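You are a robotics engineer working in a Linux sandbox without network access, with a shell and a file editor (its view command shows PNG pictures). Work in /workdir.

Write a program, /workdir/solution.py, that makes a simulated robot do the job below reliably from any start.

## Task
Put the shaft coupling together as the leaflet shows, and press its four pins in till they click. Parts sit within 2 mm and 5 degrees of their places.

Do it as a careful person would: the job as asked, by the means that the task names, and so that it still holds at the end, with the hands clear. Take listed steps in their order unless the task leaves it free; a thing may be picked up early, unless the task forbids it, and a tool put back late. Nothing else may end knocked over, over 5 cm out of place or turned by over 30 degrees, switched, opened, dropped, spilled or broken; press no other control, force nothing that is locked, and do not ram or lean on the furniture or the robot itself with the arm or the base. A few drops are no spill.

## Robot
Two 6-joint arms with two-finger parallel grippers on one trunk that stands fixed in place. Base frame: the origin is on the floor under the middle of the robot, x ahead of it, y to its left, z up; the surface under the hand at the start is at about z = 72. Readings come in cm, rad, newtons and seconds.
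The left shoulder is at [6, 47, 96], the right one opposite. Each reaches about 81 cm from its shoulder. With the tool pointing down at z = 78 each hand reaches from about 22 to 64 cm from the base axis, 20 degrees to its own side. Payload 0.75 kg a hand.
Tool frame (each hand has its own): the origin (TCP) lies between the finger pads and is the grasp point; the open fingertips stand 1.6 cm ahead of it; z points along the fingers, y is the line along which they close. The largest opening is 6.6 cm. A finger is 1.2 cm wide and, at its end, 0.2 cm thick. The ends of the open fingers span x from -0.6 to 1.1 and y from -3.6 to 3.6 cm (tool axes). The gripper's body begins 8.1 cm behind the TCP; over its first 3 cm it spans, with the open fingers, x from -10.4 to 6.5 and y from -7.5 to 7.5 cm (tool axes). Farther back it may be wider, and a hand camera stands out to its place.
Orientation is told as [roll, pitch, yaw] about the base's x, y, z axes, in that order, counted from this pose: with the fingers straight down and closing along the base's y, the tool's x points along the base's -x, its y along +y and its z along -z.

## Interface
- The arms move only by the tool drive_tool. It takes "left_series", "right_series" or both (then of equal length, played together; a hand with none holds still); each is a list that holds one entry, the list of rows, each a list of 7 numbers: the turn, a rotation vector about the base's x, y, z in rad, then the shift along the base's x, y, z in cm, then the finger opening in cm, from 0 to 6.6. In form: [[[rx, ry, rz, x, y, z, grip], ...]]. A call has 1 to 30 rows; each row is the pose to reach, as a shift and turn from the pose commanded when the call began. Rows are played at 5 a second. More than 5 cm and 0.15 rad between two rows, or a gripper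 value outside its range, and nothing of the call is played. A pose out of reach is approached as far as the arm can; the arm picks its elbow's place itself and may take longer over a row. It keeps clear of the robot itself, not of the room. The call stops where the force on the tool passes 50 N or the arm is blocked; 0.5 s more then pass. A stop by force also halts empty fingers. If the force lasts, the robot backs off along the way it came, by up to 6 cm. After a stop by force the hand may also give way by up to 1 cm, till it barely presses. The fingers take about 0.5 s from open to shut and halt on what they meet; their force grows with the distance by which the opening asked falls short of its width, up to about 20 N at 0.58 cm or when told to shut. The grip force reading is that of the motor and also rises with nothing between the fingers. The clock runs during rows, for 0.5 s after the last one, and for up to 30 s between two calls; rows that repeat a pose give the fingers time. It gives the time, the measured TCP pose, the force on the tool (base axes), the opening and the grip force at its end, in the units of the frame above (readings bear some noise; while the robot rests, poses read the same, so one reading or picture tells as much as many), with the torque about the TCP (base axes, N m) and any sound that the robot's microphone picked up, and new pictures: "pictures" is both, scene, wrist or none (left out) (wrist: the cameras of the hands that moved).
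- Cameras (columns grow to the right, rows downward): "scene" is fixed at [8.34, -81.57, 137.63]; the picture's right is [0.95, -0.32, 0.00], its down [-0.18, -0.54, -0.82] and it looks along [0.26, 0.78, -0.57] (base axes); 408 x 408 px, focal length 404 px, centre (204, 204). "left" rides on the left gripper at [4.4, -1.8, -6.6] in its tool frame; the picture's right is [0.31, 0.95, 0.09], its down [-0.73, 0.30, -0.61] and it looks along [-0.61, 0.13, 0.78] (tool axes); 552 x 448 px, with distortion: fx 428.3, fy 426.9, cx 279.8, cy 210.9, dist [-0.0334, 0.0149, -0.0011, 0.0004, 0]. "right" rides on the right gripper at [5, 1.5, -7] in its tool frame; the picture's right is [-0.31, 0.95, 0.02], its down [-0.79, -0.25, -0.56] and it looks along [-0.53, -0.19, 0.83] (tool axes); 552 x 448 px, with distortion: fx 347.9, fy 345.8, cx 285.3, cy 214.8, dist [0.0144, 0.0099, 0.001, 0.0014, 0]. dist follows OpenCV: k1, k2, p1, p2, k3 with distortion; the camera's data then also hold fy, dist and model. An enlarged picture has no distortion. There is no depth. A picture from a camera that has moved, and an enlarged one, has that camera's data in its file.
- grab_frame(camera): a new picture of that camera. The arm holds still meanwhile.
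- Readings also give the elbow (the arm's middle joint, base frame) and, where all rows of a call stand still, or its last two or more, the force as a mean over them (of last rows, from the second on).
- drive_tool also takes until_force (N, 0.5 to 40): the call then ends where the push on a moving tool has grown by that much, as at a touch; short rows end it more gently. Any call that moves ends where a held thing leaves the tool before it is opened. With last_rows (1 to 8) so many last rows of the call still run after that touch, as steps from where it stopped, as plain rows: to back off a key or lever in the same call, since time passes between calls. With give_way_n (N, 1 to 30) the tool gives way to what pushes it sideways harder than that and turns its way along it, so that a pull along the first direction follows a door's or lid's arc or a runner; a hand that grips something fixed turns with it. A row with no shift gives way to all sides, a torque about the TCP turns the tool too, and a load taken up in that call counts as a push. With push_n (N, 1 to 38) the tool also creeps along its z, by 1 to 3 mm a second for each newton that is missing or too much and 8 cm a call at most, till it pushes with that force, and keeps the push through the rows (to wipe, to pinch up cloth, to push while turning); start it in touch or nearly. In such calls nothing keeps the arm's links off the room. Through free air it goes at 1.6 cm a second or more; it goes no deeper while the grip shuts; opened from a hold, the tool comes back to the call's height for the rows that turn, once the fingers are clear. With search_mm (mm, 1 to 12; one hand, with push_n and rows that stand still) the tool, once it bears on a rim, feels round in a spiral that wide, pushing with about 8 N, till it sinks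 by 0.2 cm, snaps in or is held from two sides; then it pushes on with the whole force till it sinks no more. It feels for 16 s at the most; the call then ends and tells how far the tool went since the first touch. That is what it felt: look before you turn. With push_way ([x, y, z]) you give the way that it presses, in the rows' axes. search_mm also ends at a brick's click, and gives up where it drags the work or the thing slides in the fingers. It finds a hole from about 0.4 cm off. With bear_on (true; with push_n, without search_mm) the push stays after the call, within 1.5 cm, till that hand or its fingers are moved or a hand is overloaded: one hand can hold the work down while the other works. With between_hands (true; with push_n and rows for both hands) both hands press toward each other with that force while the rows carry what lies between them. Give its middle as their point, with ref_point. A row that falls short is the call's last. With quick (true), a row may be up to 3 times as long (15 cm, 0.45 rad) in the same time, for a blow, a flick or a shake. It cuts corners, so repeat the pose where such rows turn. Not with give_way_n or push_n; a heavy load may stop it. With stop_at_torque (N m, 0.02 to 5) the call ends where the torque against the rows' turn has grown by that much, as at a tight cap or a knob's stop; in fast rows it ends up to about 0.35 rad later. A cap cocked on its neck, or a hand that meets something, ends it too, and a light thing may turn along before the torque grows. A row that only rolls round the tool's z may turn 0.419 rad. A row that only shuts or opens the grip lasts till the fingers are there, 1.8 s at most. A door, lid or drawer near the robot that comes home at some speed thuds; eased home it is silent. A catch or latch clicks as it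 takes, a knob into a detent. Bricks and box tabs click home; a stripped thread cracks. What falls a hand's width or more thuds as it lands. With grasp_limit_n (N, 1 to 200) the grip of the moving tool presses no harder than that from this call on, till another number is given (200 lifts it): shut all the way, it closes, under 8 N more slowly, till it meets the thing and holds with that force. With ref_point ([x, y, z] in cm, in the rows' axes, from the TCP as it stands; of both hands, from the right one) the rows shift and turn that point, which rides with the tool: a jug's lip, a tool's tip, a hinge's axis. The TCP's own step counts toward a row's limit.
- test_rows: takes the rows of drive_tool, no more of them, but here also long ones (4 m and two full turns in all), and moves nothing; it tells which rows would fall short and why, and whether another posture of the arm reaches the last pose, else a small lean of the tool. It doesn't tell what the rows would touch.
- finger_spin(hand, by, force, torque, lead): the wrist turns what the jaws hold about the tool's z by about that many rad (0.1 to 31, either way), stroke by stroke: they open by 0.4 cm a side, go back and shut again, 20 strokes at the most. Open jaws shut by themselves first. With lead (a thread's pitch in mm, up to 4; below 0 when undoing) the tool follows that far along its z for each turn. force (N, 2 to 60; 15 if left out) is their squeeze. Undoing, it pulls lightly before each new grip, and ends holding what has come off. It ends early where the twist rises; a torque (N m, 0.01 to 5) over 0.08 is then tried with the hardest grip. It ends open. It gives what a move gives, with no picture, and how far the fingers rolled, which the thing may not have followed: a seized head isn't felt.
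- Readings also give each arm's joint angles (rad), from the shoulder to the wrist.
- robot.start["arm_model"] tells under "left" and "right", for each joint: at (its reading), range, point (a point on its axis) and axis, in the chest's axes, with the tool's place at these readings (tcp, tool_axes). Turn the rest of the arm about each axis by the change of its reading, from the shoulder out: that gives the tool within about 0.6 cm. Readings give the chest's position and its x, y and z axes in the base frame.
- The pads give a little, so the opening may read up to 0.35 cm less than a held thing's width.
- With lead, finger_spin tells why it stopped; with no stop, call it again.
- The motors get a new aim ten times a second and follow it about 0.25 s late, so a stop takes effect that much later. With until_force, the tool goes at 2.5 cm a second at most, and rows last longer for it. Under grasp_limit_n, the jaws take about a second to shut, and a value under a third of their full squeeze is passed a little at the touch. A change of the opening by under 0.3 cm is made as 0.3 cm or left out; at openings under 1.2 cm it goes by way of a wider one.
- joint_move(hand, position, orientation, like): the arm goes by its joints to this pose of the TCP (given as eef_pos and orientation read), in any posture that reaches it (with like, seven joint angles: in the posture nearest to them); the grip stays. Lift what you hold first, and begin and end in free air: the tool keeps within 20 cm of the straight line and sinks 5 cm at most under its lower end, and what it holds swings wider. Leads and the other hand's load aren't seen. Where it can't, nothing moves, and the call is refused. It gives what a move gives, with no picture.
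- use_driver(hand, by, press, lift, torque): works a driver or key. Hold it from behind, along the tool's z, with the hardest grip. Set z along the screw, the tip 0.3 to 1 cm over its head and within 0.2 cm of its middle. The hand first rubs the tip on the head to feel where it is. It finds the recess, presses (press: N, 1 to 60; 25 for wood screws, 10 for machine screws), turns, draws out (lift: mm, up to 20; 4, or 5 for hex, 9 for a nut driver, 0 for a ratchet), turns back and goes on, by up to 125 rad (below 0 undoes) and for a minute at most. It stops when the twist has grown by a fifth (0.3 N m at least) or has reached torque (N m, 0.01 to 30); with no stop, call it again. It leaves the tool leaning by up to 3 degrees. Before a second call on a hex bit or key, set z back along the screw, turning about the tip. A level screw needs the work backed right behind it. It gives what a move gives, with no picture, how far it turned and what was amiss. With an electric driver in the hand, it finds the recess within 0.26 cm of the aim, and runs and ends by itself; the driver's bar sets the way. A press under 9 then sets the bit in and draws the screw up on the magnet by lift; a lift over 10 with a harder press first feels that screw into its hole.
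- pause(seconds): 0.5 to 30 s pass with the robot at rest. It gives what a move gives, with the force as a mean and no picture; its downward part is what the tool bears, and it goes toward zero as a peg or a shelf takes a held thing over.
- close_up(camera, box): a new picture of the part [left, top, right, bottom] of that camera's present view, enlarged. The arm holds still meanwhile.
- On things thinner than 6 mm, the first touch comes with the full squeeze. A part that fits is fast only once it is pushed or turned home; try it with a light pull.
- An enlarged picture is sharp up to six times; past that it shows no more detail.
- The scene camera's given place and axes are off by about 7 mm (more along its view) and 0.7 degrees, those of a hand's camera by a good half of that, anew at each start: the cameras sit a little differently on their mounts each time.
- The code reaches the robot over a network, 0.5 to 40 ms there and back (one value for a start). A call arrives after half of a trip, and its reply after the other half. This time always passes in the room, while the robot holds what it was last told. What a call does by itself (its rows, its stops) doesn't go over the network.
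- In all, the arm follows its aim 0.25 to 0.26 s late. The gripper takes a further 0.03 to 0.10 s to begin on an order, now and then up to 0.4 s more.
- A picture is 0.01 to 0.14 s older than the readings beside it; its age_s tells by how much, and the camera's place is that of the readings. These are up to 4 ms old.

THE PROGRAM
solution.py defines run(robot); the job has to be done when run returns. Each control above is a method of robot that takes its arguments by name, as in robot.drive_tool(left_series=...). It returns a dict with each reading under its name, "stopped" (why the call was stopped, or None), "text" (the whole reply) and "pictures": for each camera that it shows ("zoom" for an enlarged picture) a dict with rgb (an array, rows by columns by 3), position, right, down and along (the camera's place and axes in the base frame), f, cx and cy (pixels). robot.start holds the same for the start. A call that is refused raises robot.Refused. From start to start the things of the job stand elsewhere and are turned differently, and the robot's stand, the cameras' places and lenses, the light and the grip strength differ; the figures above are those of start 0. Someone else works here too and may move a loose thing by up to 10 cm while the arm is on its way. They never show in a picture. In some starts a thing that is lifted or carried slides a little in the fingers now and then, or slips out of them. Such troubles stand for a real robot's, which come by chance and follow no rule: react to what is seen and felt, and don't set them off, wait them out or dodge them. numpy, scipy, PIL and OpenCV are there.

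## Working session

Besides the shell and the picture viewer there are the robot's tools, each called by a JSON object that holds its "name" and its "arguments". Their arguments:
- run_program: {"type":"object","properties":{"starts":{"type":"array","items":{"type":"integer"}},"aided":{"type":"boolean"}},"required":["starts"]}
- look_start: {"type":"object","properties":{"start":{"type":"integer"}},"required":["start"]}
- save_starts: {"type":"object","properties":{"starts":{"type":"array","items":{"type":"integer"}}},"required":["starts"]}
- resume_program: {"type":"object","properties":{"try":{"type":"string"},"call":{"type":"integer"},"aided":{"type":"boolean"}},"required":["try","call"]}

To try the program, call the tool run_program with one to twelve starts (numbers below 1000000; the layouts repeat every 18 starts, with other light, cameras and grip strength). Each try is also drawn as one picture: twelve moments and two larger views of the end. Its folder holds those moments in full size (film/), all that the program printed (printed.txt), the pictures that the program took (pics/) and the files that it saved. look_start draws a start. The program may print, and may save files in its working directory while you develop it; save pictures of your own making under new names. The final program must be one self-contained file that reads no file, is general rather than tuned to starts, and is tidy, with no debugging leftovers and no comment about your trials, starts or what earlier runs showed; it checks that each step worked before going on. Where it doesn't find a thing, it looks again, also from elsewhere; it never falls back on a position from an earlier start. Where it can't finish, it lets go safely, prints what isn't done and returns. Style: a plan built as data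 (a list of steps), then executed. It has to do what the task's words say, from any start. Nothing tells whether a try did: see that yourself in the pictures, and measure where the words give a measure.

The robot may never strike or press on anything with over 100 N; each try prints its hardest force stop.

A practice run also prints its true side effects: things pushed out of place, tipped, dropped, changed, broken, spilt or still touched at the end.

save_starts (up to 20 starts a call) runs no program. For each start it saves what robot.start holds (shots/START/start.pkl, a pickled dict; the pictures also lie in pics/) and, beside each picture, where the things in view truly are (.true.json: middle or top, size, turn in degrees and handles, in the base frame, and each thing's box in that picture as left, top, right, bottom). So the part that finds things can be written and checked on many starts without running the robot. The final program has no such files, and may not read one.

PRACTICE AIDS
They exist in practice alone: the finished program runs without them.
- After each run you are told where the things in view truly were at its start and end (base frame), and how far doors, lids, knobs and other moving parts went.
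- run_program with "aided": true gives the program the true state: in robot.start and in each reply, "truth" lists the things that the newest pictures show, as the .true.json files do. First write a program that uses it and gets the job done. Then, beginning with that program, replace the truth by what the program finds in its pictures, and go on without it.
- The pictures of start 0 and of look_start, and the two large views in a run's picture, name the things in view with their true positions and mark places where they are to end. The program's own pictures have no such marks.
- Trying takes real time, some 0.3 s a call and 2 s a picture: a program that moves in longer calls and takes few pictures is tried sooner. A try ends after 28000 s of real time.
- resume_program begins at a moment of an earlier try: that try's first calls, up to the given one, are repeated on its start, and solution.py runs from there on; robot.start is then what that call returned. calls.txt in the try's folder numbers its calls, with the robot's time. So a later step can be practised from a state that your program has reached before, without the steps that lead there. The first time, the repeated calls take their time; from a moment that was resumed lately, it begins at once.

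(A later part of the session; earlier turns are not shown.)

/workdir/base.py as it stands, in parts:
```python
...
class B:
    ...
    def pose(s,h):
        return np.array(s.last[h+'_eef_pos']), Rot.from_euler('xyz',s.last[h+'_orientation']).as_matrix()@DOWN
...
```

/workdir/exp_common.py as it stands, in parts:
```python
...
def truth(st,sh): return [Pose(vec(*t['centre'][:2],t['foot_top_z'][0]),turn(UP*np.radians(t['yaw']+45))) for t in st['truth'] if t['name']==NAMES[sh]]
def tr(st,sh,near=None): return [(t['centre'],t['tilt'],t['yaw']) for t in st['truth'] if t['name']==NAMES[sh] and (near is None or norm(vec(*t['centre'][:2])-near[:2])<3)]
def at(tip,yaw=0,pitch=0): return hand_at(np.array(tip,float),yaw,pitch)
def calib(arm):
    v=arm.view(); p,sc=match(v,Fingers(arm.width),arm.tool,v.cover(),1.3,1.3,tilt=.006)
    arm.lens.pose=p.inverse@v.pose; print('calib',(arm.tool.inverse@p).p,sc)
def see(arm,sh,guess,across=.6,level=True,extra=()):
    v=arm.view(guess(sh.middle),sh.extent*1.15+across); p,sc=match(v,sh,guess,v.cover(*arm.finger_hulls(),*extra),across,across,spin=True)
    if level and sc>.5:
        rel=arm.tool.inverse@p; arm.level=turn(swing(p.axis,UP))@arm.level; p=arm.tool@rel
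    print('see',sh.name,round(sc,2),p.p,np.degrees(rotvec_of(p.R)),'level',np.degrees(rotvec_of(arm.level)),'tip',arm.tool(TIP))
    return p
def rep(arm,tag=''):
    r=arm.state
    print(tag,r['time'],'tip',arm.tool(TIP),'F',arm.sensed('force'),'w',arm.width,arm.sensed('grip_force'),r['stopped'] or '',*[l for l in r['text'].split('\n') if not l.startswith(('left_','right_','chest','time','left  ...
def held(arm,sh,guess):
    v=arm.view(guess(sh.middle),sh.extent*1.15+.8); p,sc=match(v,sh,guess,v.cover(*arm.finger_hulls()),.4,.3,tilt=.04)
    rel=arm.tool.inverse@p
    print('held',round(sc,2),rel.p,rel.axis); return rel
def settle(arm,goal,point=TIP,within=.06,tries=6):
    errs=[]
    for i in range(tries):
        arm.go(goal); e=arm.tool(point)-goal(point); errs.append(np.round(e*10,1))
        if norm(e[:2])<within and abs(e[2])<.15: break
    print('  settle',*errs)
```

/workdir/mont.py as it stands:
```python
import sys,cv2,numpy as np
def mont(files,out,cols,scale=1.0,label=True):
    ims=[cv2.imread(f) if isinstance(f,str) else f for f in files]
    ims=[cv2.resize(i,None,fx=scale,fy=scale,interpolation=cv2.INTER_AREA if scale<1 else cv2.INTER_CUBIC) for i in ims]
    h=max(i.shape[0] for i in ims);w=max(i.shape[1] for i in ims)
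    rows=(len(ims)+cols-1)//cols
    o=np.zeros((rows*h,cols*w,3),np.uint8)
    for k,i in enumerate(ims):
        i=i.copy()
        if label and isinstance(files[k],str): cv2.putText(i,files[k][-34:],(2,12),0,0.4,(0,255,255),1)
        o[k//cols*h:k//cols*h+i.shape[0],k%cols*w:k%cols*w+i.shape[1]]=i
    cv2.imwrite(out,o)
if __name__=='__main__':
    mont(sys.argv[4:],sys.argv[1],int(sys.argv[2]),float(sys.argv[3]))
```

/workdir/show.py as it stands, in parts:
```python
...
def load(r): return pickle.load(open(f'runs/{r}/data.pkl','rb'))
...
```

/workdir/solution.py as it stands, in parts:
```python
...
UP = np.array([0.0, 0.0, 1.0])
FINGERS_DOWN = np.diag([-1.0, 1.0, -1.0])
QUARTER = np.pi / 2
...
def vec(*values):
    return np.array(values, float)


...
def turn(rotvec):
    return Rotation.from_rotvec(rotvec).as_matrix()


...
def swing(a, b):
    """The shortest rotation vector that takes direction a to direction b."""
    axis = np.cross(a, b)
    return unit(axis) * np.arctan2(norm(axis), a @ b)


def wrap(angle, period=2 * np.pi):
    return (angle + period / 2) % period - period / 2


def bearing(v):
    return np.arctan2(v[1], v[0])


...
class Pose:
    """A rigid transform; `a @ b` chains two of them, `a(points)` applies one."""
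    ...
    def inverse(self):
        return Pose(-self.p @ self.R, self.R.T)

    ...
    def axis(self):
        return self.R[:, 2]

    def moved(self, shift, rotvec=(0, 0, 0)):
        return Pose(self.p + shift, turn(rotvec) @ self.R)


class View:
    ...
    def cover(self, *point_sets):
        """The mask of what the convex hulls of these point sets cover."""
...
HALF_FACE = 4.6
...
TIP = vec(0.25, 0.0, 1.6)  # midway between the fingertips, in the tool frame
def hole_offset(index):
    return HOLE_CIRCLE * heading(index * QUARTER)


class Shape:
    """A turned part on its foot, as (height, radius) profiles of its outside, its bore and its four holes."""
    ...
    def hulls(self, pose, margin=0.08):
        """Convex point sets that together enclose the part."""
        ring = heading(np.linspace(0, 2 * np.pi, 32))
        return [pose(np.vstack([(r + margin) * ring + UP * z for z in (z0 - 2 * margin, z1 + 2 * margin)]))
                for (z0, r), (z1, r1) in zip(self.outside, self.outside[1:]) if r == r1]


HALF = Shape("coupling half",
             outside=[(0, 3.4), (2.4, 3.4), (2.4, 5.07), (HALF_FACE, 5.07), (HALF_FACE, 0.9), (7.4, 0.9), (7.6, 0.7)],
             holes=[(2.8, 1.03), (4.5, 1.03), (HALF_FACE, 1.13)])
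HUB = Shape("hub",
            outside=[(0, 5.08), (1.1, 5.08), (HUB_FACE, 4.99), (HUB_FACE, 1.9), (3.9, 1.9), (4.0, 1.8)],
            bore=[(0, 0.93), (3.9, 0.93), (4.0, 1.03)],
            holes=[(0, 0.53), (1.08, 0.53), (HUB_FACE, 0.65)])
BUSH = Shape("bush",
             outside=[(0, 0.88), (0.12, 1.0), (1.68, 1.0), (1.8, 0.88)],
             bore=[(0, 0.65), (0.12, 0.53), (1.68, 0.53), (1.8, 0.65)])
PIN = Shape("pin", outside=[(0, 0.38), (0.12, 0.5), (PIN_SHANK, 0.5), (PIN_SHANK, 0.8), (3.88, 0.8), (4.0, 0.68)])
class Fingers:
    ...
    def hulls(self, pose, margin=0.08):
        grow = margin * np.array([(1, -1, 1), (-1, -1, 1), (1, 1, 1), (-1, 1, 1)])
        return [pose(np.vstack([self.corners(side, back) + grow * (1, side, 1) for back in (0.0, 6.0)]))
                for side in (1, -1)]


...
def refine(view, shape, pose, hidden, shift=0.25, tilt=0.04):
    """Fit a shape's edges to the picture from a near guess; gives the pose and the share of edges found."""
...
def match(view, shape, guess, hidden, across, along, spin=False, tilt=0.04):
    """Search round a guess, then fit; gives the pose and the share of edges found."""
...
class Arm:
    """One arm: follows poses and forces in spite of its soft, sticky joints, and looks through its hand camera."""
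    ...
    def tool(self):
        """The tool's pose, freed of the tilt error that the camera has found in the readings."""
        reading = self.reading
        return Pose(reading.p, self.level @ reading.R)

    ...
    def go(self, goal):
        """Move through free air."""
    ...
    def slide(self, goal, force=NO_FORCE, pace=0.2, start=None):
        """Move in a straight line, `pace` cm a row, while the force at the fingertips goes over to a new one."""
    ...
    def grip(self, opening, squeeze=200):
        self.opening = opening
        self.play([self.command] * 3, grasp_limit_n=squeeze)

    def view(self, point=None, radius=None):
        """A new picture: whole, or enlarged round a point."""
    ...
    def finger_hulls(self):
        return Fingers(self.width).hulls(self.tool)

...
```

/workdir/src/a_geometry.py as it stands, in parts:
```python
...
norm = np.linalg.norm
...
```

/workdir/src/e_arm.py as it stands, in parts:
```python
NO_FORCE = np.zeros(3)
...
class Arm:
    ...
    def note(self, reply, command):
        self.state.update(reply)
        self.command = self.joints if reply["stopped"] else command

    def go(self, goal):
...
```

View /workdir/runs/014_start0/film.png

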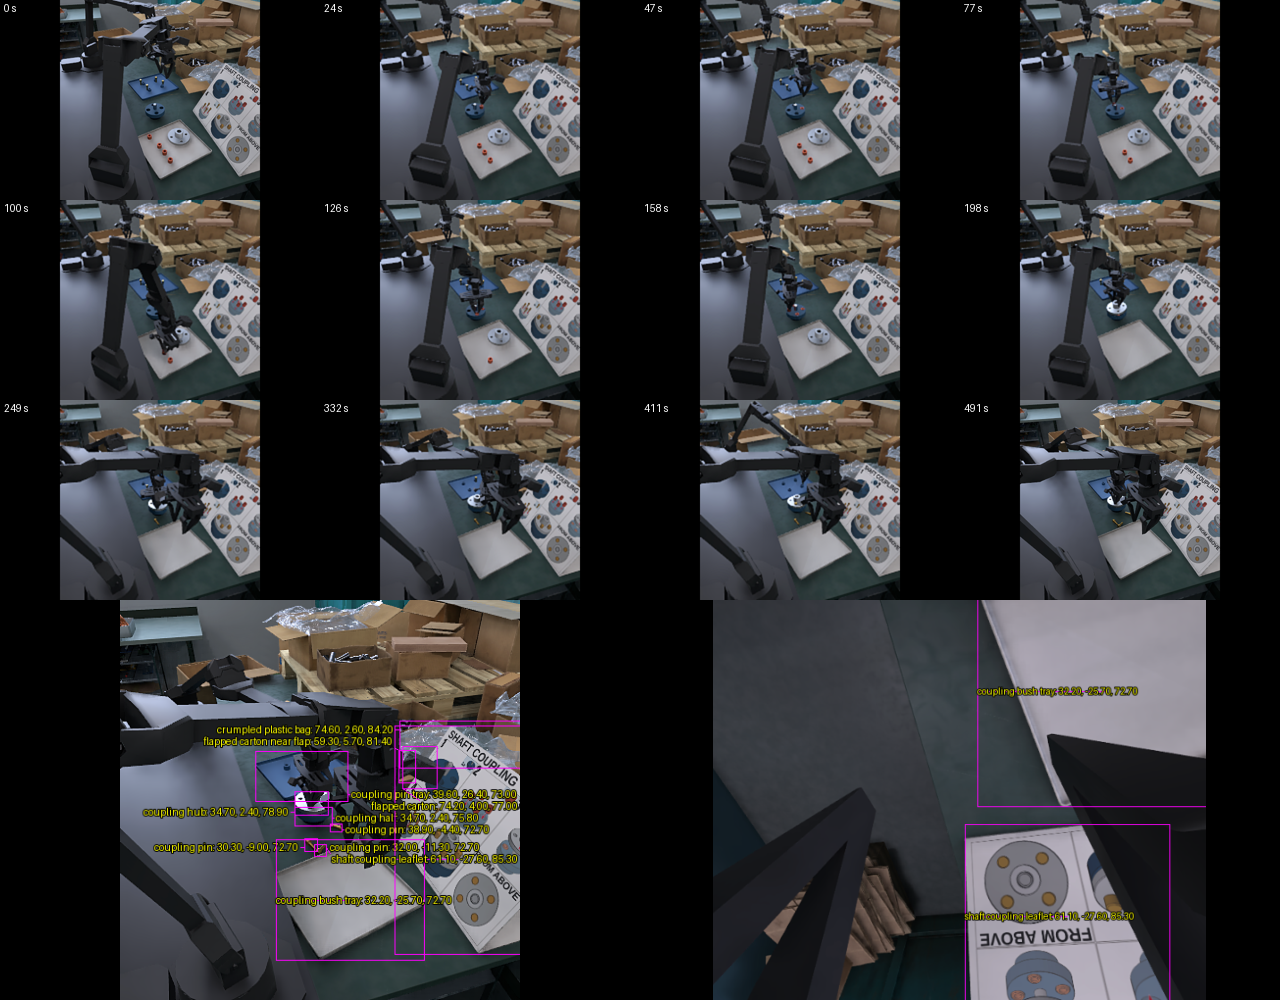

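```bash
cd /workdir; cat > exp.py <<'EOF'
def run(robot):
    st=dict(robot.start); L,R=Arm(robot,'left',st),Arm(robot,'right',st)
    half=truth(st,HALF)[0]; bushes=truth(st,BUSH); hub=truth(st,HUB)[0]; pins=truth(st,PIN)
    for box in ([150,200,290,320],[150,310,290,430],[260,185,400,305],[260,305,400,425]): robot.close_up(camera='right',box=box)
    L.go(at([28,38,100]))
    R.go(at(bushes[1].p+UP*8)); calib(R)
    ks=sorted(range(4),key=lambda k:abs(wrap(bearing(half.R@hole_offset(k)))))
    def place(p,yaw,rel):
        Rr=turn(UP*yaw)@FINGERS_DOWN; Rr=turn(np.clip(swing(Rr@rel.axis,UP),-.08,.08))@Rr
        return Pose(p-Rr@rel.p,Rr)
    def gauge():
        v=R.view(half(HALF.middle),6.5); H,sc=match(v,HALF,half,v.cover(*R.finger_hulls()),1,1,spin=True)
        for h in ks[:k+1]:
            TOP=Shape('top',outside=[(0,1),(.12,.88)],bore=[(0,.53),(.12,.65)])
            g=H@Pose(hole_offset(h)+UP*4.7); v=R.view(g.p,1.6); p,sc=refine(v,TOP,g,v.cover(*R.finger_hulls()),.1,.005); print('   gauge',h,round(sc,2),H.inverse(p(UP*.12))-hole_offset(h))
    for k,b in enumerate(bushes):
        R.grip(3.6)
        R.go(at(b.p+UP*10))
        R.go(at(b.p+UP*5)); b=see(R,BUSH,b,1.5)
        R.go(at(b.p+UP*2.6)); b=see(R,BUSH,b)
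        settle(R,at(b.p+UP*1.1),within=.1)
        R.grip(0,4)
        R.go(R.tool.moved(UP*11)); rel=held(R,BUSH,b.moved(UP*11))
        h=ks[k]; yaw=wrap(bearing(half.R@hole_offset(h))-.8,np.pi)+.8
        def over(z): return place(half(hole_offset(h)+UP*(HALF_FACE+z)),yaw,rel)
        R.go(over(6)); half=see(R,HALF,half,1.5,extra=BUSH.hulls(R.tool@rel))
        R.go(over(1)); half=see(R,HALF,half,.4,extra=BUSH.hulls(R.tool@rel))
        settle(R,over(.2),rel.p)
        R.slide(over(-.3),-UP*2,.12,start=over(.2))
        R.slide(R.tool)
        R.grip(2.8); R.go(R.tool.moved(UP*1.6)); R.grip(1.3); half=see(R,HALF,half)
        top=half(hole_offset(h)+UP*HALF_FACE)
        settle(R,at(top+UP*1.6,yaw)); R.slide(at(top+UP*1.3,yaw))
        f=6
        while f<42:
            z=R.tool(TIP)[2]-top[2]
            R.slide(at(top+UP*(z-.25),yaw),-UP*f); 
            if k<2: rep(R,f'press{f} {R.tool(TIP)-top} {tr(st,BUSH,top)}')
            if z-(R.tool(TIP)[2]-top[2])<.1: f+=3
        R.slide(R.tool); R.go(R.tool.moved(UP*7)); print(tr(st,HALF),tr(st,BUSH,top),st.get('heard'))
        R.grip(6.6); R.go(at(half.p+UP*10,.3)); gauge()
    R.grip(6.6)
    R.go(at(half.p+UP*12,.3)); R.go(at(half.p+UP*10.3,.3)); half=see(R,HALF,half)
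    R.go(at(hub.p+UP*12)); hub=see(R,HUB,hub,1.5)
    yaw=.3+wrap(bearing(hub.R[:,0])-bearing(half.R[:,0]),QUARTER)
    R.go(at(hub.p+UP*5,yaw)); hub=see(R,HUB,hub)
    settle(R,at(hub.p+UP*2.3,yaw)); hub=see(R,HUB,hub); R.grip(0); rel=held(R,HUB,hub)
    R.go(R.tool.moved(UP*12)); rel=held(R,HUB,R.tool@rel)
    spin=min(range(4),key=lambda k:abs(wrap(bearing(-(half@Pose(UP*0,turn(UP*k*QUARTER))@rel.inverse).R[:,0])-.3)))
    def over(z): return half@Pose(UP*(HALF_FACE+z),turn(UP*spin*QUARTER))@rel.inverse
    R.go(over(7)); R.go(over(5)); R.go(over(4)); rel=held(R,HUB,R.tool@rel); settle(R,over(3.3),rel.p)
    R.slide(over(.2),start=over(3.3),pace=.12); rep(R,f'hub {half.inverse((R.tool@rel).p)} {tr(st,HUB)}')
    R.slide(R.tool); R.grip(5); R.trim*=0; R.go(R.tool.moved(UP*3)); R.grip(2.6); H=see(R,HUB,half.moved(UP*4.8)); top=H(UP*4); print(tr(st,HUB))
    settle(R,at(top+UP*.3,.3))
    for f in (2,6,12,18,24,30,36,40):
        z=R.tool(TIP)[2]-top[2]; R.slide(at(top+UP*(z-.25),.3),-UP*f); rep(R,f'hubpress{f} {R.tool(TIP)-top} {tr(st,HUB)}')
    R.slide(R.tool); R.go(R.tool.moved(UP*2)); R.grip(5); print(tr(st,HUB),tr(st,HALF))
    settle(R,at(top-UP*1.5,.3)); R.grip(0)
    for f in (2,4,6,8,10):
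        R.slide(R.tool.moved(UP*.1),UP*f); rep(R,f'pull{f} {R.tool(TIP)-top} {tr(st,HUB)}')
    R.slide(R.tool,-UP*5);R.slide(R.tool); R.grip(6.6); R.go(R.tool.moved(UP*8))
    R.go(at(half.p+[-7,-9,9],.9,.5)); R.view(half(UP*4.7),6)
EOF
cat src/[a-e]_*.py exp_common.py exp.py > solution.py
```

```text
(no output)
```

{"name": "run_program", "arguments": {"starts": [0], "aided": true}}

```text
start 0: the program crashed; ended at 44 s after 48 calls; force stops 1, the hardest at 54 N; side effects: coupling bush0 is still touched; picture: runs/015_start0/film.png
truly, at the start (base frame, cm): coupling half middle [32.0, -2.9, 75.8], turned -50.0 degrees; coupling hub middle [37.3, -22.1, 74.4], turned -140.0 degrees; rubber bush middle [24.4, -18.1, 73.3], turned 38.0 degrees; rubber bush middle [27.0, -24.7, 73.3], turned -86.0 degrees; rubber bush middle [27.9, -28.9, 73.3], turned 54.0 degrees; rubber bush middle [28.6, -33.5, 73.3], turned 22.0 degrees; coupling pin middle [32.7, 30.0, 74.4], turned 12.0 degrees; coupling pin middle [34.9, 22.3, 74.4], turned -179.0 degrees; coupling pin middle [43.2, 30.0, 74.4], turned 86.0 degrees; coupling pin middle [45.9, 23.9, 74.4], turned 94.0 degrees; coupling pin tray middle [39.6, 26.4, 73.0], turned -80.0 degrees; flapped carton near flap middle [59.3, 5.7, 81.4], turned to 186.0 degrees (shut 0.0, open 186.0); coupling bush tray middle [32.2, -25.7, 72.7], turned -78.0 degrees; shaft coupling leaflet middle [61.1, -27.6, 85.3], turned -92.0 degrees; steel sleeve middle [65.0, 37.4, 79.0], turned 101.0 degrees; steel sleeve middle [67.3, 35.8, 79.5], turned 48.0 degrees
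truly, at the end (base frame, cm): coupling half middle [32.2, -2.9, 75.8], turned -50.0 degrees; coupling hub middle [37.3, -22.1, 74.4], turned -140.0 degrees; rubber bush middle [35.8, -3.3, 76.0], turned 33.0 degrees; rubber bush middle [27.0, -24.7, 73.3], turned -86.0 degrees; rubber bush middle [27.9, -28.9, 73.3], turned 54.0 degrees; rubber bush middle [28.6, -33.5, 73.3], turned 22.0 degrees; coupling pin middle [32.7, 30.0, 74.4], turned 12.0 degrees; coupling pin middle [34.9, 22.3, 74.4], turned -179.0 degrees; coupling pin middle [43.2, 30.0, 74.4], turned 86.0 degrees; coupling pin middle [45.9, 23.9, 74.4], turned 94.0 degrees; coupling bush tray middle [32.2, -25.7, 72.7], turned -78.0 degrees; flapped carton near flap middle [59.3, 5.7, 81.4], turned to 186.0 degrees (shut 0.0, open 186.0); coupling pin tray middle [39.6, 26.4, 73.0], turned -80.0 degrees; shaft coupling leaflet middle [61.1, -27.6, 85.3], turned -92.0 degrees; flapped carton middle [74.2, 4.0, 77.0], turned -97.0 degrees; crumpled plastic bag middle [74.6, 2.6, 84.2]
truly, parts that move: flapped carton near flap turns from 0 (shut) to 186 (open) degrees: 186 at the start, 186 to 186 on the way, 186 at the end; flapped carton right flap turns from 0 (shut) to 178 (open) degrees: 165.4 at the start, 165.4 to 165.4 on the way, 165.4 at the end
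 -3.3, 76.7], 1, 32.0)] 33.9 tip [35.29 -3.13 77.9 ] F [-2.0, -0.3, 15.4] w 1.29 0.6 
press18 [-0.02 -0.15  0.46] [([35.5, -3.4, 76.3], 1, 33.0)] 35.0 tip [35.24 -3.25 77.43] F [-2.5, 0.1, 15.2] w 1.29 0.4 
press18 [ 0.07 -0.29 -0.12] [([35.5, -3.5, 75.8], 1, 33.0)] 36.1 tip [35.33 -3.38 76.85] F [-1.0, 0.9, 14.5] w 1.27 0.2 
press18 [ 0.11 -0.3  -0.14] [([35.5, -3.5, 75.8], 1, 33.0)] 37.2 tip [35.37 -3.39 76.83] F [-3.3, -1.8, 23.7] w 1.27 0.1 
press21 [ 0.18 -0.3  -0.13] [([35.6, -3.5, 75.8], 1, 33.0)] 38.4 tip [35.44 -3.39 76.84] F [-4.4, -3.2, 24.3] w 1.24 0.1 
press24 [ 0.26 -0.25 -0.17] [([35.7, -3.4, 75.8], 1, 33.0)] 39.5 tip [35.52 -3.35 76.79] F [-0.2, 1.3, 30.8] w 1.27 0.1 
press27 [ 0.28 -0.27 -0.19] [([35.7, -3.4, 75.8], 1, 33.0)] 40.7 tip [35.54 -3.36 76.77] F [-5.3, -2.6, 30.9] w 1.27 0.0 
press30 [ 0.31 -0.28 -0.24] [([35.7, -3.5, 75.8], 1, 33.0)] 42.0 tip [35.57 -3.38 76.73] F [-1.9, 0.0, 40.5] w 1.22 0.1 
press33 [ 0.32 -0.21 -0.08] [([35.7, -3.4, 75.9], 0, 33.0)] 43.3 tip [35.59 -3.3  76.89] F [-2.3, 0.1, 48.9] w 1.15 0.2 
press36 [ 0.33 -0.21  0.16] [([35.8, -3.3, 76.0], 0, 33.0)] 43.9 tip [35.6  -3.3  77.13] F [-0.7, -1.3, 5.7] w 1.4 0.2 stopped in row 1 (right hand): the force on the tool passed its limit at 54 N (the readings are from after the stop); the commanded pose is now the measured one stops so far: 1, the hardest at 54 N stopped in row 1 (right hand): the force on the tool passed its limit at 54 N (the readings are from after the stop); the commanded pose is now the measured one
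Traceback (most recent call last):
  File "solution.py", line 599, in run
    R.slide(at(top+UP*(z-.25),yaw),-UP*f);
    ~~~~~~~^^^^^^^^^^^^^^^^^^^^^^^^^^^^^^
  File "solution.py", line 512, in slide
    self.play(commands + commands[-1:])
    ~~~~~~~~~^^^^^^^^^^^^^^^^^^^^^^^^^^
  File "solution.py", line 498, in play
    self.note(self.robot.drive_tool(**{f"{self.side}_series": [rows]}, **options), batch[-1])
              ~~~~~~~~~~~~~~~~~~~~~^^^^^^^^^^^^^^^^^^^^^^^^^^^^^^^^^^^^^^^^^^^^^^
Refused: row 1 steps farther than a row can; nothing moved
```

```bash
cd /workdir; f=runs/015_start0/printed.txt; head -n -22 $f | grep -v '^see\|settle\|^held' | sed 's/  */ /g; s/tip \[[^]]*\]//' | sed '22,38d'; python3 mont.py v/a.png 3 .7 $(ls runs/015_start0/pics/*zoom*.png | sed -n '1,4p;$p') $(ls runs/015_start0/pics/*zoom*.png | tail -14 | head -1)
```

```text
calib [ 0.04 -0.67 -0.18] 0.9755631916770685
press6 [ 0.05 -0.01 1.24] [([35.5, -3.3, 77.0], 0, 32.0)] 27.1  F [1.3, 2.6, 9.0] w 1.29 0.4 
press6 [ 0.04 -0.01 1.24] [([35.5, -3.3, 77.0], 0, 32.0)] 28.2  F [-4.0, -4.2, 7.8] w 1.29 0.3 
press9 [ 0.05 -0.03 1.23] [([35.5, -3.3, 77.0], 0, 32.0)] 29.4  F [-3.1, -2.0, 9.1] w 1.29 0.3 
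press12 [ 0.05 -0.01 1.19] [([35.5, -3.3, 77.0], 0, 32.0)] 30.5  F [-0.8, 2.5, 9.5] w 1.29 0.3 
press15 [ 0.03 -0.02 1.07] [([35.5, -3.3, 76.9], 0, 32.0)] 31.6  F [-3.8, -1.1, 13.9] w 1.29 0.1 
press15 [ 0.03 -0.03 0.96] [([35.5, -3.3, 76.8], 0, 32.0)] 32.7  F [-4.3, -1.2, 13.3] w 1.29 0.0 
press15 [ 0.03 -0.03 0.93] [([35.5, -3.3, 76.7], 1, 32.0)] 33.9  F [-2.0, -0.3, 15.4] w 1.29 0.6 
press18 [-0.02 -0.15 0.46] [([35.5, -3.4, 76.3], 1, 33.0)] 35.0  F [-2.5, 0.1, 15.2] w 1.29 0.4 
press18 [ 0.07 -0.29 -0.12] [([35.5, -3.5, 75.8], 1, 33.0)] 36.1  F [-1.0, 0.9, 14.5] w 1.27 0.2 
press18 [ 0.11 -0.3 -0.14] [([35.5, -3.5, 75.8], 1, 33.0)] 37.2  F [-3.3, -1.8, 23.7] w 1.27 0.1 
press21 [ 0.18 -0.3 -0.13] [([35.6, -3.5, 75.8], 1, 33.0)] 38.4  F [-4.4, -3.2, 24.3] w 1.24 0.1 
press24 [ 0.26 -0.25 -0.17] [([35.7, -3.4, 75.8], 1, 33.0)] 39.5  F [-0.2, 1.3, 30.8] w 1.27 0.1 
press27 [ 0.28 -0.27 -0.19] [([35.7, -3.4, 75.8], 1, 33.0)] 40.7  F [-5.3, -2.6, 30.9] w 1.27 0.0 
press30 [ 0.31 -0.28 -0.24] [([35.7, -3.5, 75.8], 1, 33.0)] 42.0  F [-1.9, 0.0, 40.5] w 1.22 0.1 
```

View /workdir/v/a.png

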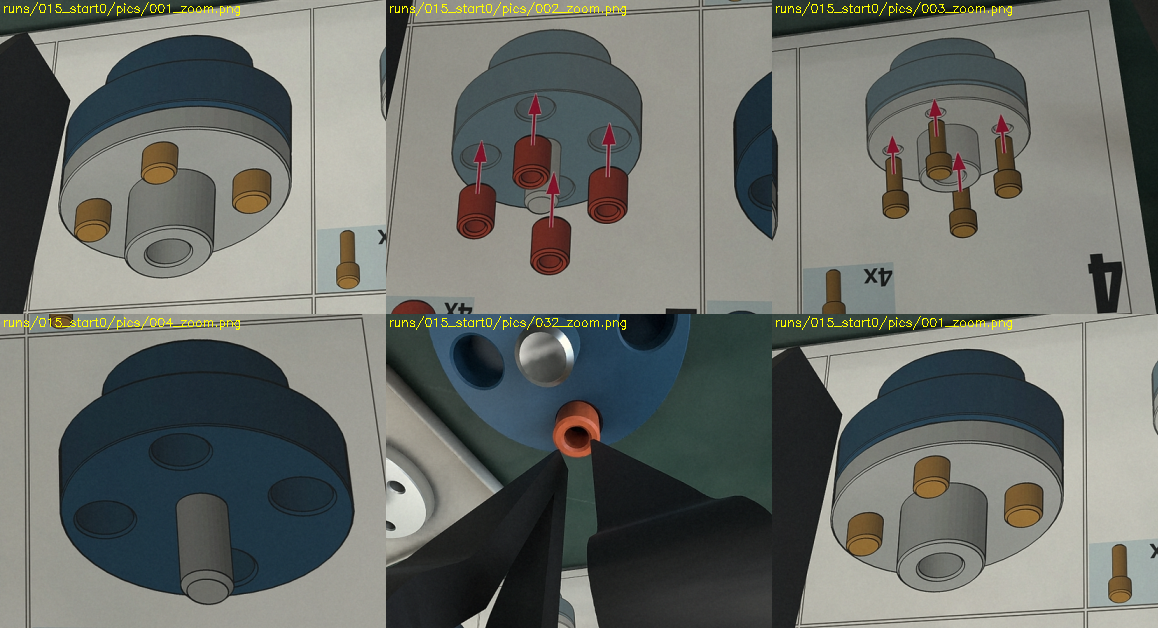

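```bash
cd /workdir; python3 - <<'EOF'
s=open('exp.py').read()
s=s.replace("while f<42:","while f<31 and R.tool(TIP)[2]-top[2]>[.3,0,-1,.3][k]:").replace("if k<2: rep","if f>12: rep").replace("f+=3","f+=1.5 if f>11 else 3").replace("(2,6,12,18,24,30,36,40)","(2,6,12,18,24,30)")
s=s.replace("    for box in ([150,200,290,320],[150,310,290,430],[260,185,400,305],[260,305,400,425]): robot.close_up(camera='right',box=box)\n","")
open('exp.py','w').write(s)
s=open('src/e_arm.py').read()
s=s.replace('''        self.command = self.joints if reply["stopped"] else command
''','''        self.command = command
        if reply["stopped"]:
            self.command, self.force = self.joints, NO_FORCE
''')
open('src/e_arm.py','w').write(s)
EOF
cat src/[a-e]_*.py exp_common.py exp.py > solution.py
```

```text
(no output)
```

{"name": "run_program", "arguments": {"starts": [0], "aided": true}}

```text
start 0: the program ran to its end; ended at 247 s after 240 calls; force stops 0; side effects: none; picture: runs/016_start0/film.png
truly, at the start (base frame, cm): coupling half middle [32.0, -2.9, 75.8], turned -50.0 degrees; coupling hub middle [37.3, -22.1, 74.4], turned -140.0 degrees; rubber bush middle [24.4, -18.1, 73.3], turned 38.0 degrees; rubber bush middle [27.0, -24.7, 73.3], turned -86.0 degrees; rubber bush middle [27.9, -28.9, 73.3], turned 54.0 degrees; rubber bush middle [28.6, -33.5, 73.3], turned 22.0 degrees; coupling pin middle [32.7, 30.0, 74.4], turned 12.0 degrees; coupling pin middle [34.9, 22.3, 74.4], turned -179.0 degrees; coupling pin middle [43.2, 30.0, 74.4], turned 86.0 degrees; coupling pin middle [45.9, 23.9, 74.4], turned 94.0 degrees; coupling pin tray middle [39.6, 26.4, 73.0], turned -80.0 degrees; flapped carton near flap middle [59.3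, 5.7, 81.4], turned to 186.0 degrees (shut 0.0, open 186.0); coupling bush tray middle [32.2, -25.7, 72.7], turned -78.0 degrees; shaft coupling leaflet middle [61.1, -27.6, 85.3], turned -92.0 degrees; steel sleeve middle [65.0, 37.4, 79.0], turned 101.0 degrees; steel sleeve middle [67.3, 35.8, 79.5], turned 48.0 degrees
truly, at the end (base frame, cm): coupling half middle [32.0, -2.3, 75.8], turned -50.0 degrees; coupling hub middle [32.0, -2.3, 78.9], turned -139.0 degrees; coupling pin middle [32.7, 30.0, 74.4], turned 12.0 degrees; coupling pin middle [34.9, 22.3, 74.4], turned -179.0 degrees; coupling pin middle [43.2, 30.0, 74.4], turned 86.0 degrees; coupling pin middle [45.9, 23.9, 74.4], turned 94.0 degrees; coupling bush tray middle [32.2, -25.7, 72.7], turned -78.0 degrees; coupling pin tray middle [39.6, 26.4, 73.0], turned -80.0 degrees; flapped carton near flap middle [59.3, 5.7, 81.4], turned to 186.0 degrees (shut 0.0, open 186.0); shaft coupling leaflet middle [61.1, -27.6, 85.3], turned -92.0 degrees; steel sleeve middle [65.0, 37.4, 79.0], turned 101.0 degrees
truly, parts that move: flapped carton near flap turns from 0 (shut) to 186 (open) degrees: 186 at the start, 186 to 186 on the way, 186 at the end; flapped carton right flap turns from 0 (shut) to 178 (open) degrees: 165.4 at the start, 165.4 to 165.4 on the way, 165.4 at the end
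 -0.14  4.93]
   gauge 2 0.81 [ 0.12 -0.12  5.05]
see coupling half 0.71 [31.86 -2.76 72.31] [  0.     0.   -10.15] level [-4.23 -3.69  0.  ] tip [31.79 -3.11 82.62]
see hub 0.81 [ 37.17 -21.78  72.69] [   0.    -0.  -100.9] level [-4.87 -1.7   0.1 ] tip [ 37.31 -22.08  84.38]
see hub 0.75 [ 37.25 -21.98  72.67] [   0.      0.   -101.69] level [-4.23 -1.28  0.11] tip [ 37.05 -21.8   77.63]
  settle [-0.8 -0.6 -0.2] [-0.7 -0.8 -0.9] [ 0.3 -0.3 -0.2]
see hub 0.73 [ 37.29 -22.04  72.66] [   0.      0.   -102.01] level [-4.05 -1.07  0.11] tip [ 37.27 -22.01  74.95]
held 0.76 [ 0.29 -0.    3.89] [ 0.  0. -1.]
held 0.84 [ 0.29 -0.    3.89] [ 0.  0. -1.]
held 0.82 [0.28 0.   3.89] [ 0.  0. -1.]
  settle [-0.2 -0.3 -0.9]
hub [ 0.02 -0.07  5.02] [([32.2, -3.0, 79.0], 1, -140.0)] 208.4 tip [31.91 -2.83 79.62] F [-0.4, -2.2, 2.9] w 3.68 20.0 
see hub 0.83 [31.92 -2.74 77.32] [  0.     0.   -10.01] level [-3.65 -4.1   0.  ] tip [32.07 -2.68 82.78]
[([32.2, -3.0, 79.0], 1, -140.0)]
  settle [ 0.  -0.2 -0.4]
hubpress2 [-0.06  0.05 -0.04] [([32.2, -3.0, 79.0], 1, -140.0)] 215.1 tip [31.86 -2.7  81.28] F [1.6, 2.3, 6.8] w 2.58 0.3 
hubpress6 [-0.06  0.03 -0.08] [([32.2, -3.0, 78.9], 1, -140.0)] 216.4 tip [31.87 -2.71 81.24] F [-0.5, 1.6, 11.7] w 2.58 0.4 
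hubpress12 [-0.05  0.03 -0.09] [([32.2, -2.9, 78.9], 1, -140.0)] 217.9 tip [31.87 -2.71 81.23] F [-2.7, -1.5, 11.3] w 2.58 0.2 
hubpress18 [-0.02  0.05 -0.15] [([32.2, -3.0, 78.9], 1, -140.0)] 219.5 tip [31.9  -2.7  81.17] F [-4.7, -2.8, 20.5] w 2.6 0.4 
hubpress24 [-0.02  0.02 -0.19] [([32.2, -2.9, 78.9], 1, -140.0)] 221.0 tip [31.9  -2.72 81.13] F [-3.6, 0.9, 26.8] w 2.6 0.6 
hubpress30 [-0.03  0.02 -0.38] [([32.2, -3.0, 78.7], 2, -139.0)] 222.6 tip [31.89 -2.73 80.95] F [-3.5, 2.3, 34.2] w 2.58 0.5 
[([32.2, -3.0, 78.9], 0, -139.0)] [([32.2, -3.0, 75.8], 0, -50.0)]
  settle [-0.1 -1.1  0.1] [ 0.1 -1.  -2.1] [ 0.2 -0.3  0.2]
pull2 [ 0.03 -0.05 -1.22] [([32.2, -3.0, 79.0], 0, -139.0)] 234.2 tip [31.95 -2.8  80.1 ] F [0.7, 0.8, -4.2] w 3.7 20.4 
pull4 [ 0.04  0.01 -0.99] [([32.2, -3.0, 79.2], 0, -139.0)] 235.3 tip [31.96 -2.73 80.33] F [1.0, 0.2, -5.6] w 3.7 19.6 
pull6 [ 0.03  0.05 -0.5 ] [([32.2, -2.9, 79.7], 0, -139.0)] 236.4 tip [31.95 -2.7  80.82] F [0.9, -1.1, -6.1] w 3.7 19.6 
pull8 [-0.01  0.34  0.37] [([32.1, -2.6, 80.6], 1, -140.0)] 237.5 tip [31.92 -2.41 81.69] F [1.1, -0.1, -6.5] w 3.7 19.9 
pull10 [0.02 1.   1.94] [([32.1, -1.9, 82.1], 3, -140.0)] 238.7 tip [31.94 -1.75 83.26] F [2.5, 2.7, -5.7] w 3.7 19.6
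```

```bash
cd /workdir; f=runs/016_start0/printed.txt; head -n -18 $f | grep -v '^see\|settle\|^held' | sed 's/  */ /g; s/tip \[[^]]*\]//; s/ w 1.*//'; python3 mont.py v/a.png 3 .7 $(ls runs/016_start0/pics/*zoom*.png | sed -n '$p') $(ls runs/016_start0/pics/*zoom*.png | tail -14 | head -2)
```

```text
calib [ 0.04 -0.67 -0.18] 0.9771904594864022
press13.5 [ 0.09 -0.02 1.13] [([35.4, -3.3, 76.9], 0, 31.0)] 36.0  F [-4.2, -2.4, 14.0]
press15.0 [ 0.09 -0.05 0.96] [([35.5, -3.4, 76.8], 1, 31.0)] 37.1  F [-1.1, 3.0, 14.8]
press15.0 [ 0.09 -0.07 0.82] [([35.5, -3.4, 76.6], 1, 31.0)] 38.2  F [0.3, 4.4, 15.5]
press15.0 [ 0.11 -0.07 0.58] [([35.5, -3.4, 76.4], 1, 31.0)] 39.4  F [-2.5, -2.1, 14.8]
press15.0 [ 0.05 -0.19 0.2 ] [([35.4, -3.5, 76.0], 1, 31.0)] 40.5  F [-1.3, -0.2, 14.8]
[([32.0, -3.1, 75.8], 0, -51.0)] [([35.5, -3.5, 76.0], 1, 31.0)] None
 gauge 0 0.82 [-0.06 -0.02 4.92]
press13.5 [ 0.4 -0.16 0. ] [([32.4, 0.3, 75.8], 0, -9.0)] 81.9  F [-1.7, -1.9, 14.2]
press15.0 [ 0.4 -0.13 0. ] [([32.5, 0.3, 75.8], 0, -9.0)] 83.2  F [-1.0, -0.8, 15.1]
press16.5 [ 0.44 -0.14 -0. ] [([32.5, 0.3, 75.8], 0, -8.0)] 84.5  F [-2.9, -0.6, 19.3]
[([32.0, -3.1, 75.8], 0, -51.0)] [([32.4, 0.3, 76.0], 0, -8.0)] None
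 gauge 0 0.79 [-0.04 -0.03 4.96]
 gauge 1 0.81 [ 0.03 -0.02 4.89]
press13.5 [ 0.14 -0.11 0.69] [([31.6, -6.7, 76.4], 1, 130.0)] 122.6  F [0.8, 3.0, 13.3]
press13.5 [ 0.16 -0.07 0.55] [([31.6, -6.7, 76.3], 1, 130.0)] 123.7  F [-0.6, -0.8, 13.9]
press13.5 [ 0.15 -0.11 0.28] [([31.6, -6.7, 76.0], 1, 130.0)] 124.8  F [1.0, 1.1, 12.4]
press13.5 [ 0.18 -0.14 -0.04] [([31.7, -6.7, 75.8], 1, 130.0)] 126.0  F [-2.8, -2.6, 11.0]
press13.5 [ 0.23 -0.08 -0.05] [([31.7, -6.6, 75.8], 0, 130.0)] 127.1  F [0.2, 0.2, 18.4]
press15.0 [ 0.23 -0.08 -0.05] [([31.7, -6.6, 75.8], 0, 130.0)] 128.2  F [0.6, 1.8, 20.6]
press16.5 [ 0.23 -0.09 -0.05] [([31.7, -6.6, 75.8], 0, 130.0)] 129.3  F [0.0, 0.9, 19.2]
press18.0 [ 0.23 -0.09 -0.06] [([31.7, -6.6, 75.8], 0, 130.0)] 130.5  F [-1.7, 0.0, 20.9]
press19.5 [ 0.24 -0.1 -0.08] [([31.7, -6.6, 75.8], 0, 130.0)] 131.6  F [0.8, 2.8, 25.4]
press21.0 [ 0.24 -0.1 -0.08] [([31.7, -6.6, 75.8], 1, 130.0)] 132.7  F [-2.3, -1.1, 25.7]
press22.5 [ 0.23 -0.1 -0.09] [([31.7, -6.6, 75.8], 1, 131.0)] 133.9  F [-1.6, 0.1, 26.5]
press24.0 [ 0.23 -0.1 -0.09] [([31.7, -6.6, 75.8], 1, 131.0)] 135.0  F [-2.6, -2.1, 28.2]
press25.5 [ 0.24 -0.1 -0.1 ] [([31.7, -6.6, 75.8], 1, 131.0)] 136.1  F [-1.5, 0.4, 33.3]
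press27.0 [ 0.25 -0.1 -0.11] [([31.7, -6.6, 75.8], 1, 131.0)] 137.2  F [-1.1, 1.7, 37.9]
press28.5 [ 0.25 -0.1 -0.12] [([31.7, -6.6, 75.8], 1, 131.0)] 138.4  F [0.1, 1.8, 38.4]
press30.0 [ 0.25 -0.1 -0.12] [([31.7, -6.6, 75.8], 1, 131.0)] 139.5  F [-3.2, 1.4, 36.8]
[([32.1, -3.0, 75.8], 0, -50.0)] [([31.8, -6.5, 76.0], 0, 131.0)] None
 gauge 0 0.8 [-0.03 -0.04 4.96]
 gauge 1 0.81 [ 0.02 -0.04 4.89]
 gauge 3 0.84 [ 0.03 -0.06 4.89]
press13.5 [ 0.09 -0.02 0.94] [([28.7, -2.7, 76.7], 0, 9.0)] 179.1  F [-2.4, -0.9, 11.5]
press13.5 [ 0.05 -0.11 0.63] [([28.7, -2.7, 76.4], 0, 10.0)] 180.2  F [-1.0, 2.2, 11.9]
press13.5 [ 0.06 -0.12 0.25] [([28.7, -2.7, 76.1], 0, 10.0)] 181.4  F [0.5, 2.1, 12.9]
[([32.1, -3.0, 75.8], 0, -50.0)] [([28.7, -2.7, 76.1], 0, 10.0)] None
 gauge 0 0.8 [-0. -0.12 5.01]
 gauge 1 0.81 [ 0.1 -0.1 4.94]
 gauge 3 0.81 [ 0.07 -0.14 4.93]
 gauge 2 0.81 [ 0.12 -0.12 5.05]
```

View /workdir/v/a.png

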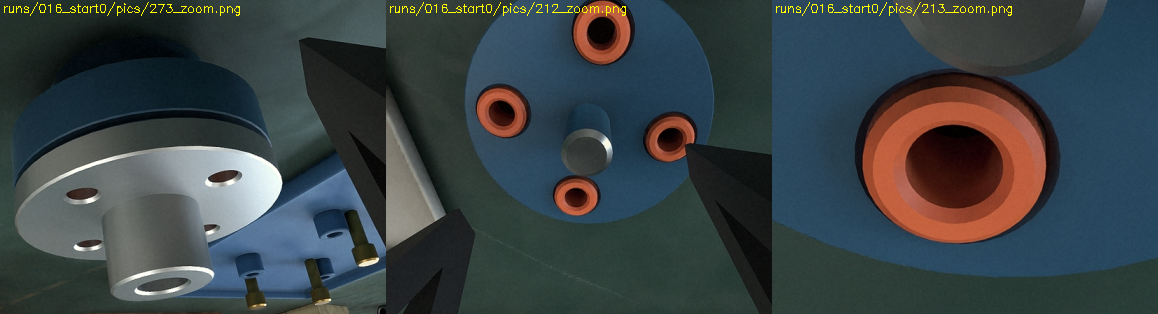

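```bash
cd /workdir; cat > lay.py <<'EOF'
import json,glob,numpy as np,cv2
def things(L):
    out=[]
    for s in range(L,60,18):
        for f in glob.glob(f'shots/{s}/pics/*.true.json'):
            for t in json.load(open(f))['things']:
                if not any(o['name']==t['name'] and np.linalg.norm(np.subtract(o['centre'][:2],t['centre'][:2]))<1.5 for o in out): out.append(t)
    return out
if __name__=='__main__':
  ims=[]
  for L in range(18):
    im=np.full((220,370,3),255,np.uint8); k=3.7
    P=lambda x,y:(int(185-y*k),int(220-(x-12)*k))
    for s in (1,-1):
        for r in (55.5,59): cv2.circle(im,P(6,47*s),int(r*k),(200,200,200),1,cv2.LINE_AA)
    far=0
    for t in things(L):
        x,y=t['centre'][:2]; n=t['name']
        if n in('coupling half','coupling hub','rubber bush','coupling pin'):
            cv2.circle(im,P(x,y),int(t['size'][0]/2*k),{'lf':(200,80,0),'ub':(120,120,120),'sh':(0,60,230),'in':(0,170,200)}[n[-2:]],-1,cv2.LINE_AA)
            if n!='coupling half': far=max(far,np.hypot(x-6,47-abs(y)))
        elif 'size' in t:
            b=cv2.boxPoints(((x,y),t['size'][:2],t['yaw'])); cv2.polylines(im,[np.array([P(*p) for p in b])],True,(0,0,0),1,cv2.LINE_AA)
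            if x<55 and 'tray' not in n: print(L,n,t['centre'],t['size'])
    cv2.putText(im,f'{L} far {far:.0f}',(3,212),0,.5,(0,0,0)); cv2.rectangle(im,(0,0),(369,219),(0,0,0)); ims.append(im)
  cv2.imwrite('v/a.png',np.vstack([np.hstack(ims[i:i+3]) for i in range(0,18,3)]))
EOF
python3 lay.py
```

```text
11 steel sleeve [48.6, 30.3, 77.1] [8.0, 2.4, 2.4]
11 steel sleeve [54.1, 28.6, 78.3] [8.0, 2.4, 2.4]
```

View /workdir/v/a.png

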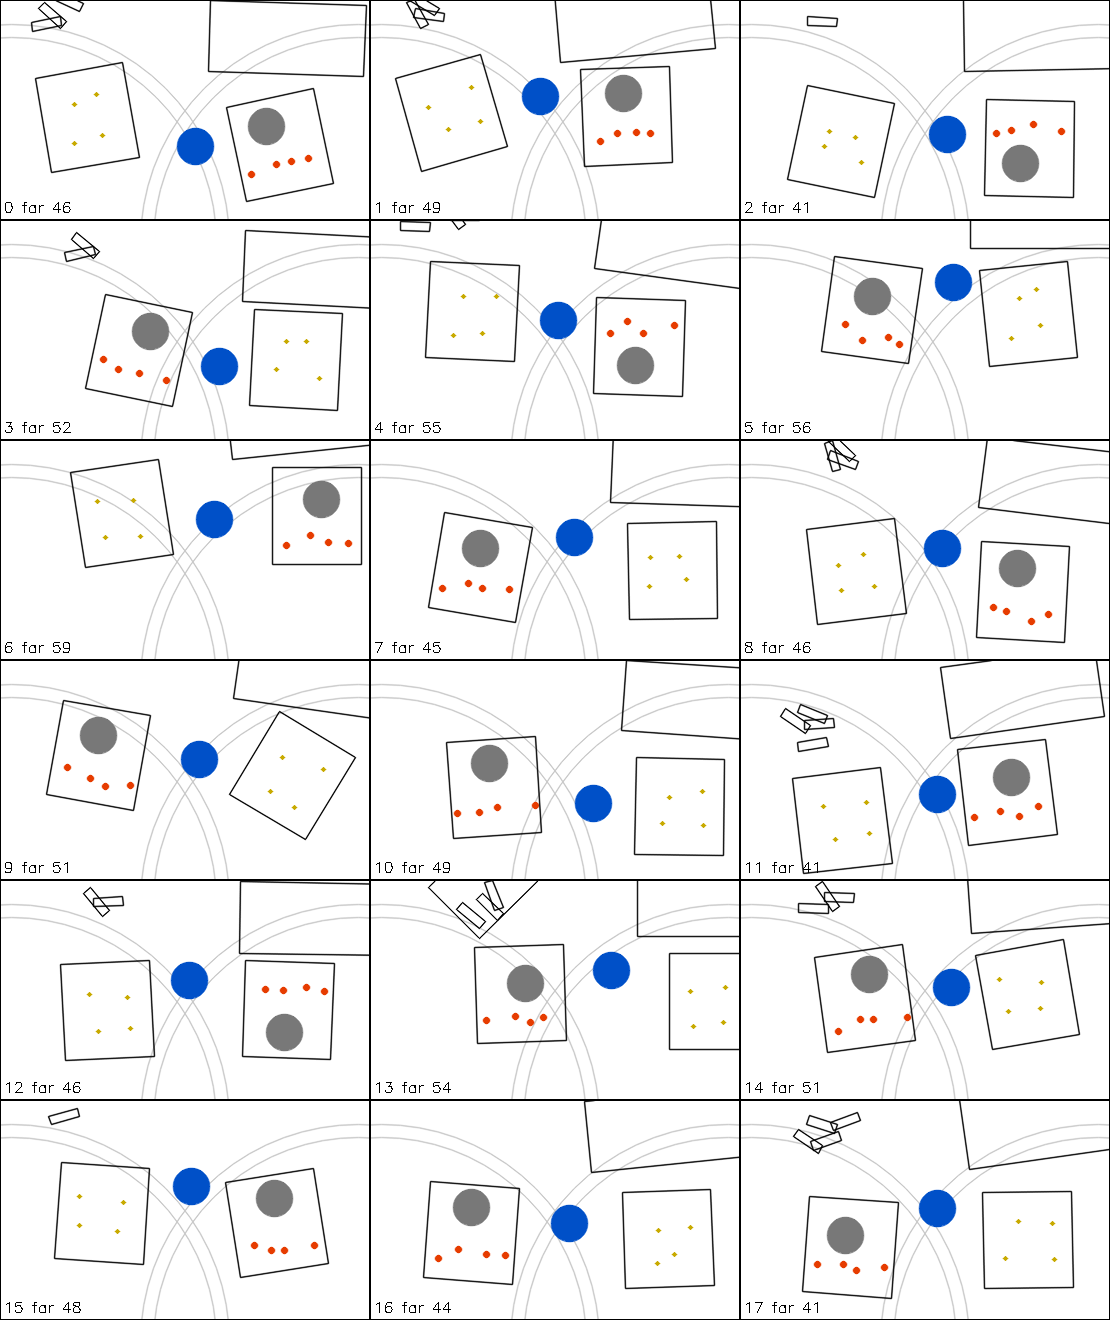

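```bash
cd /workdir; cat > exp.py <<'EOF'
def run(robot):
    st=dict(robot.start); L,R=Arm(robot,'left',st),Arm(robot,'right',st)
    log=[]
    def look(A,y):
        pitch=.26-np.arcsin(-A.lens.pose.axis[0]); g=at([0,0,0],0,pitch); g=g.moved(vec(26,y,108)-g(A.lens.pose.p))
        A.go(g); return g
    look(R,-36)
    for A,s in ((L,1),(R,-1)):
        for y in (4,20,36):
            look(A,s*y); robot.pause(seconds=.5); pic=robot.grab_frame(camera=A.side)['pictures'][A.side]
            log.append((A.side,pic,A.tool.p,A.tool.R,A.width))
    pickle.dump(log,open('log.pkl','wb'))
EOF
cat src/[a-e]_*.py exp_common.py exp.py > solution.py
python3 - <<'EOF'
import pickle,numpy as np
a=np.array([[*(s:=pickle.load(open(f'shots/{i}/start.pkl','rb')))['left_eef_pos'],*s['right_eef_pos']] for i in range(36)]); print(a.min(0),a.max(0))
EOF
```

```text
[ 26.85   2.4   98.13  25.92 -38.07  94.86] [ 38.33  23.41 107.72  46.19  -7.95 107.92]
```

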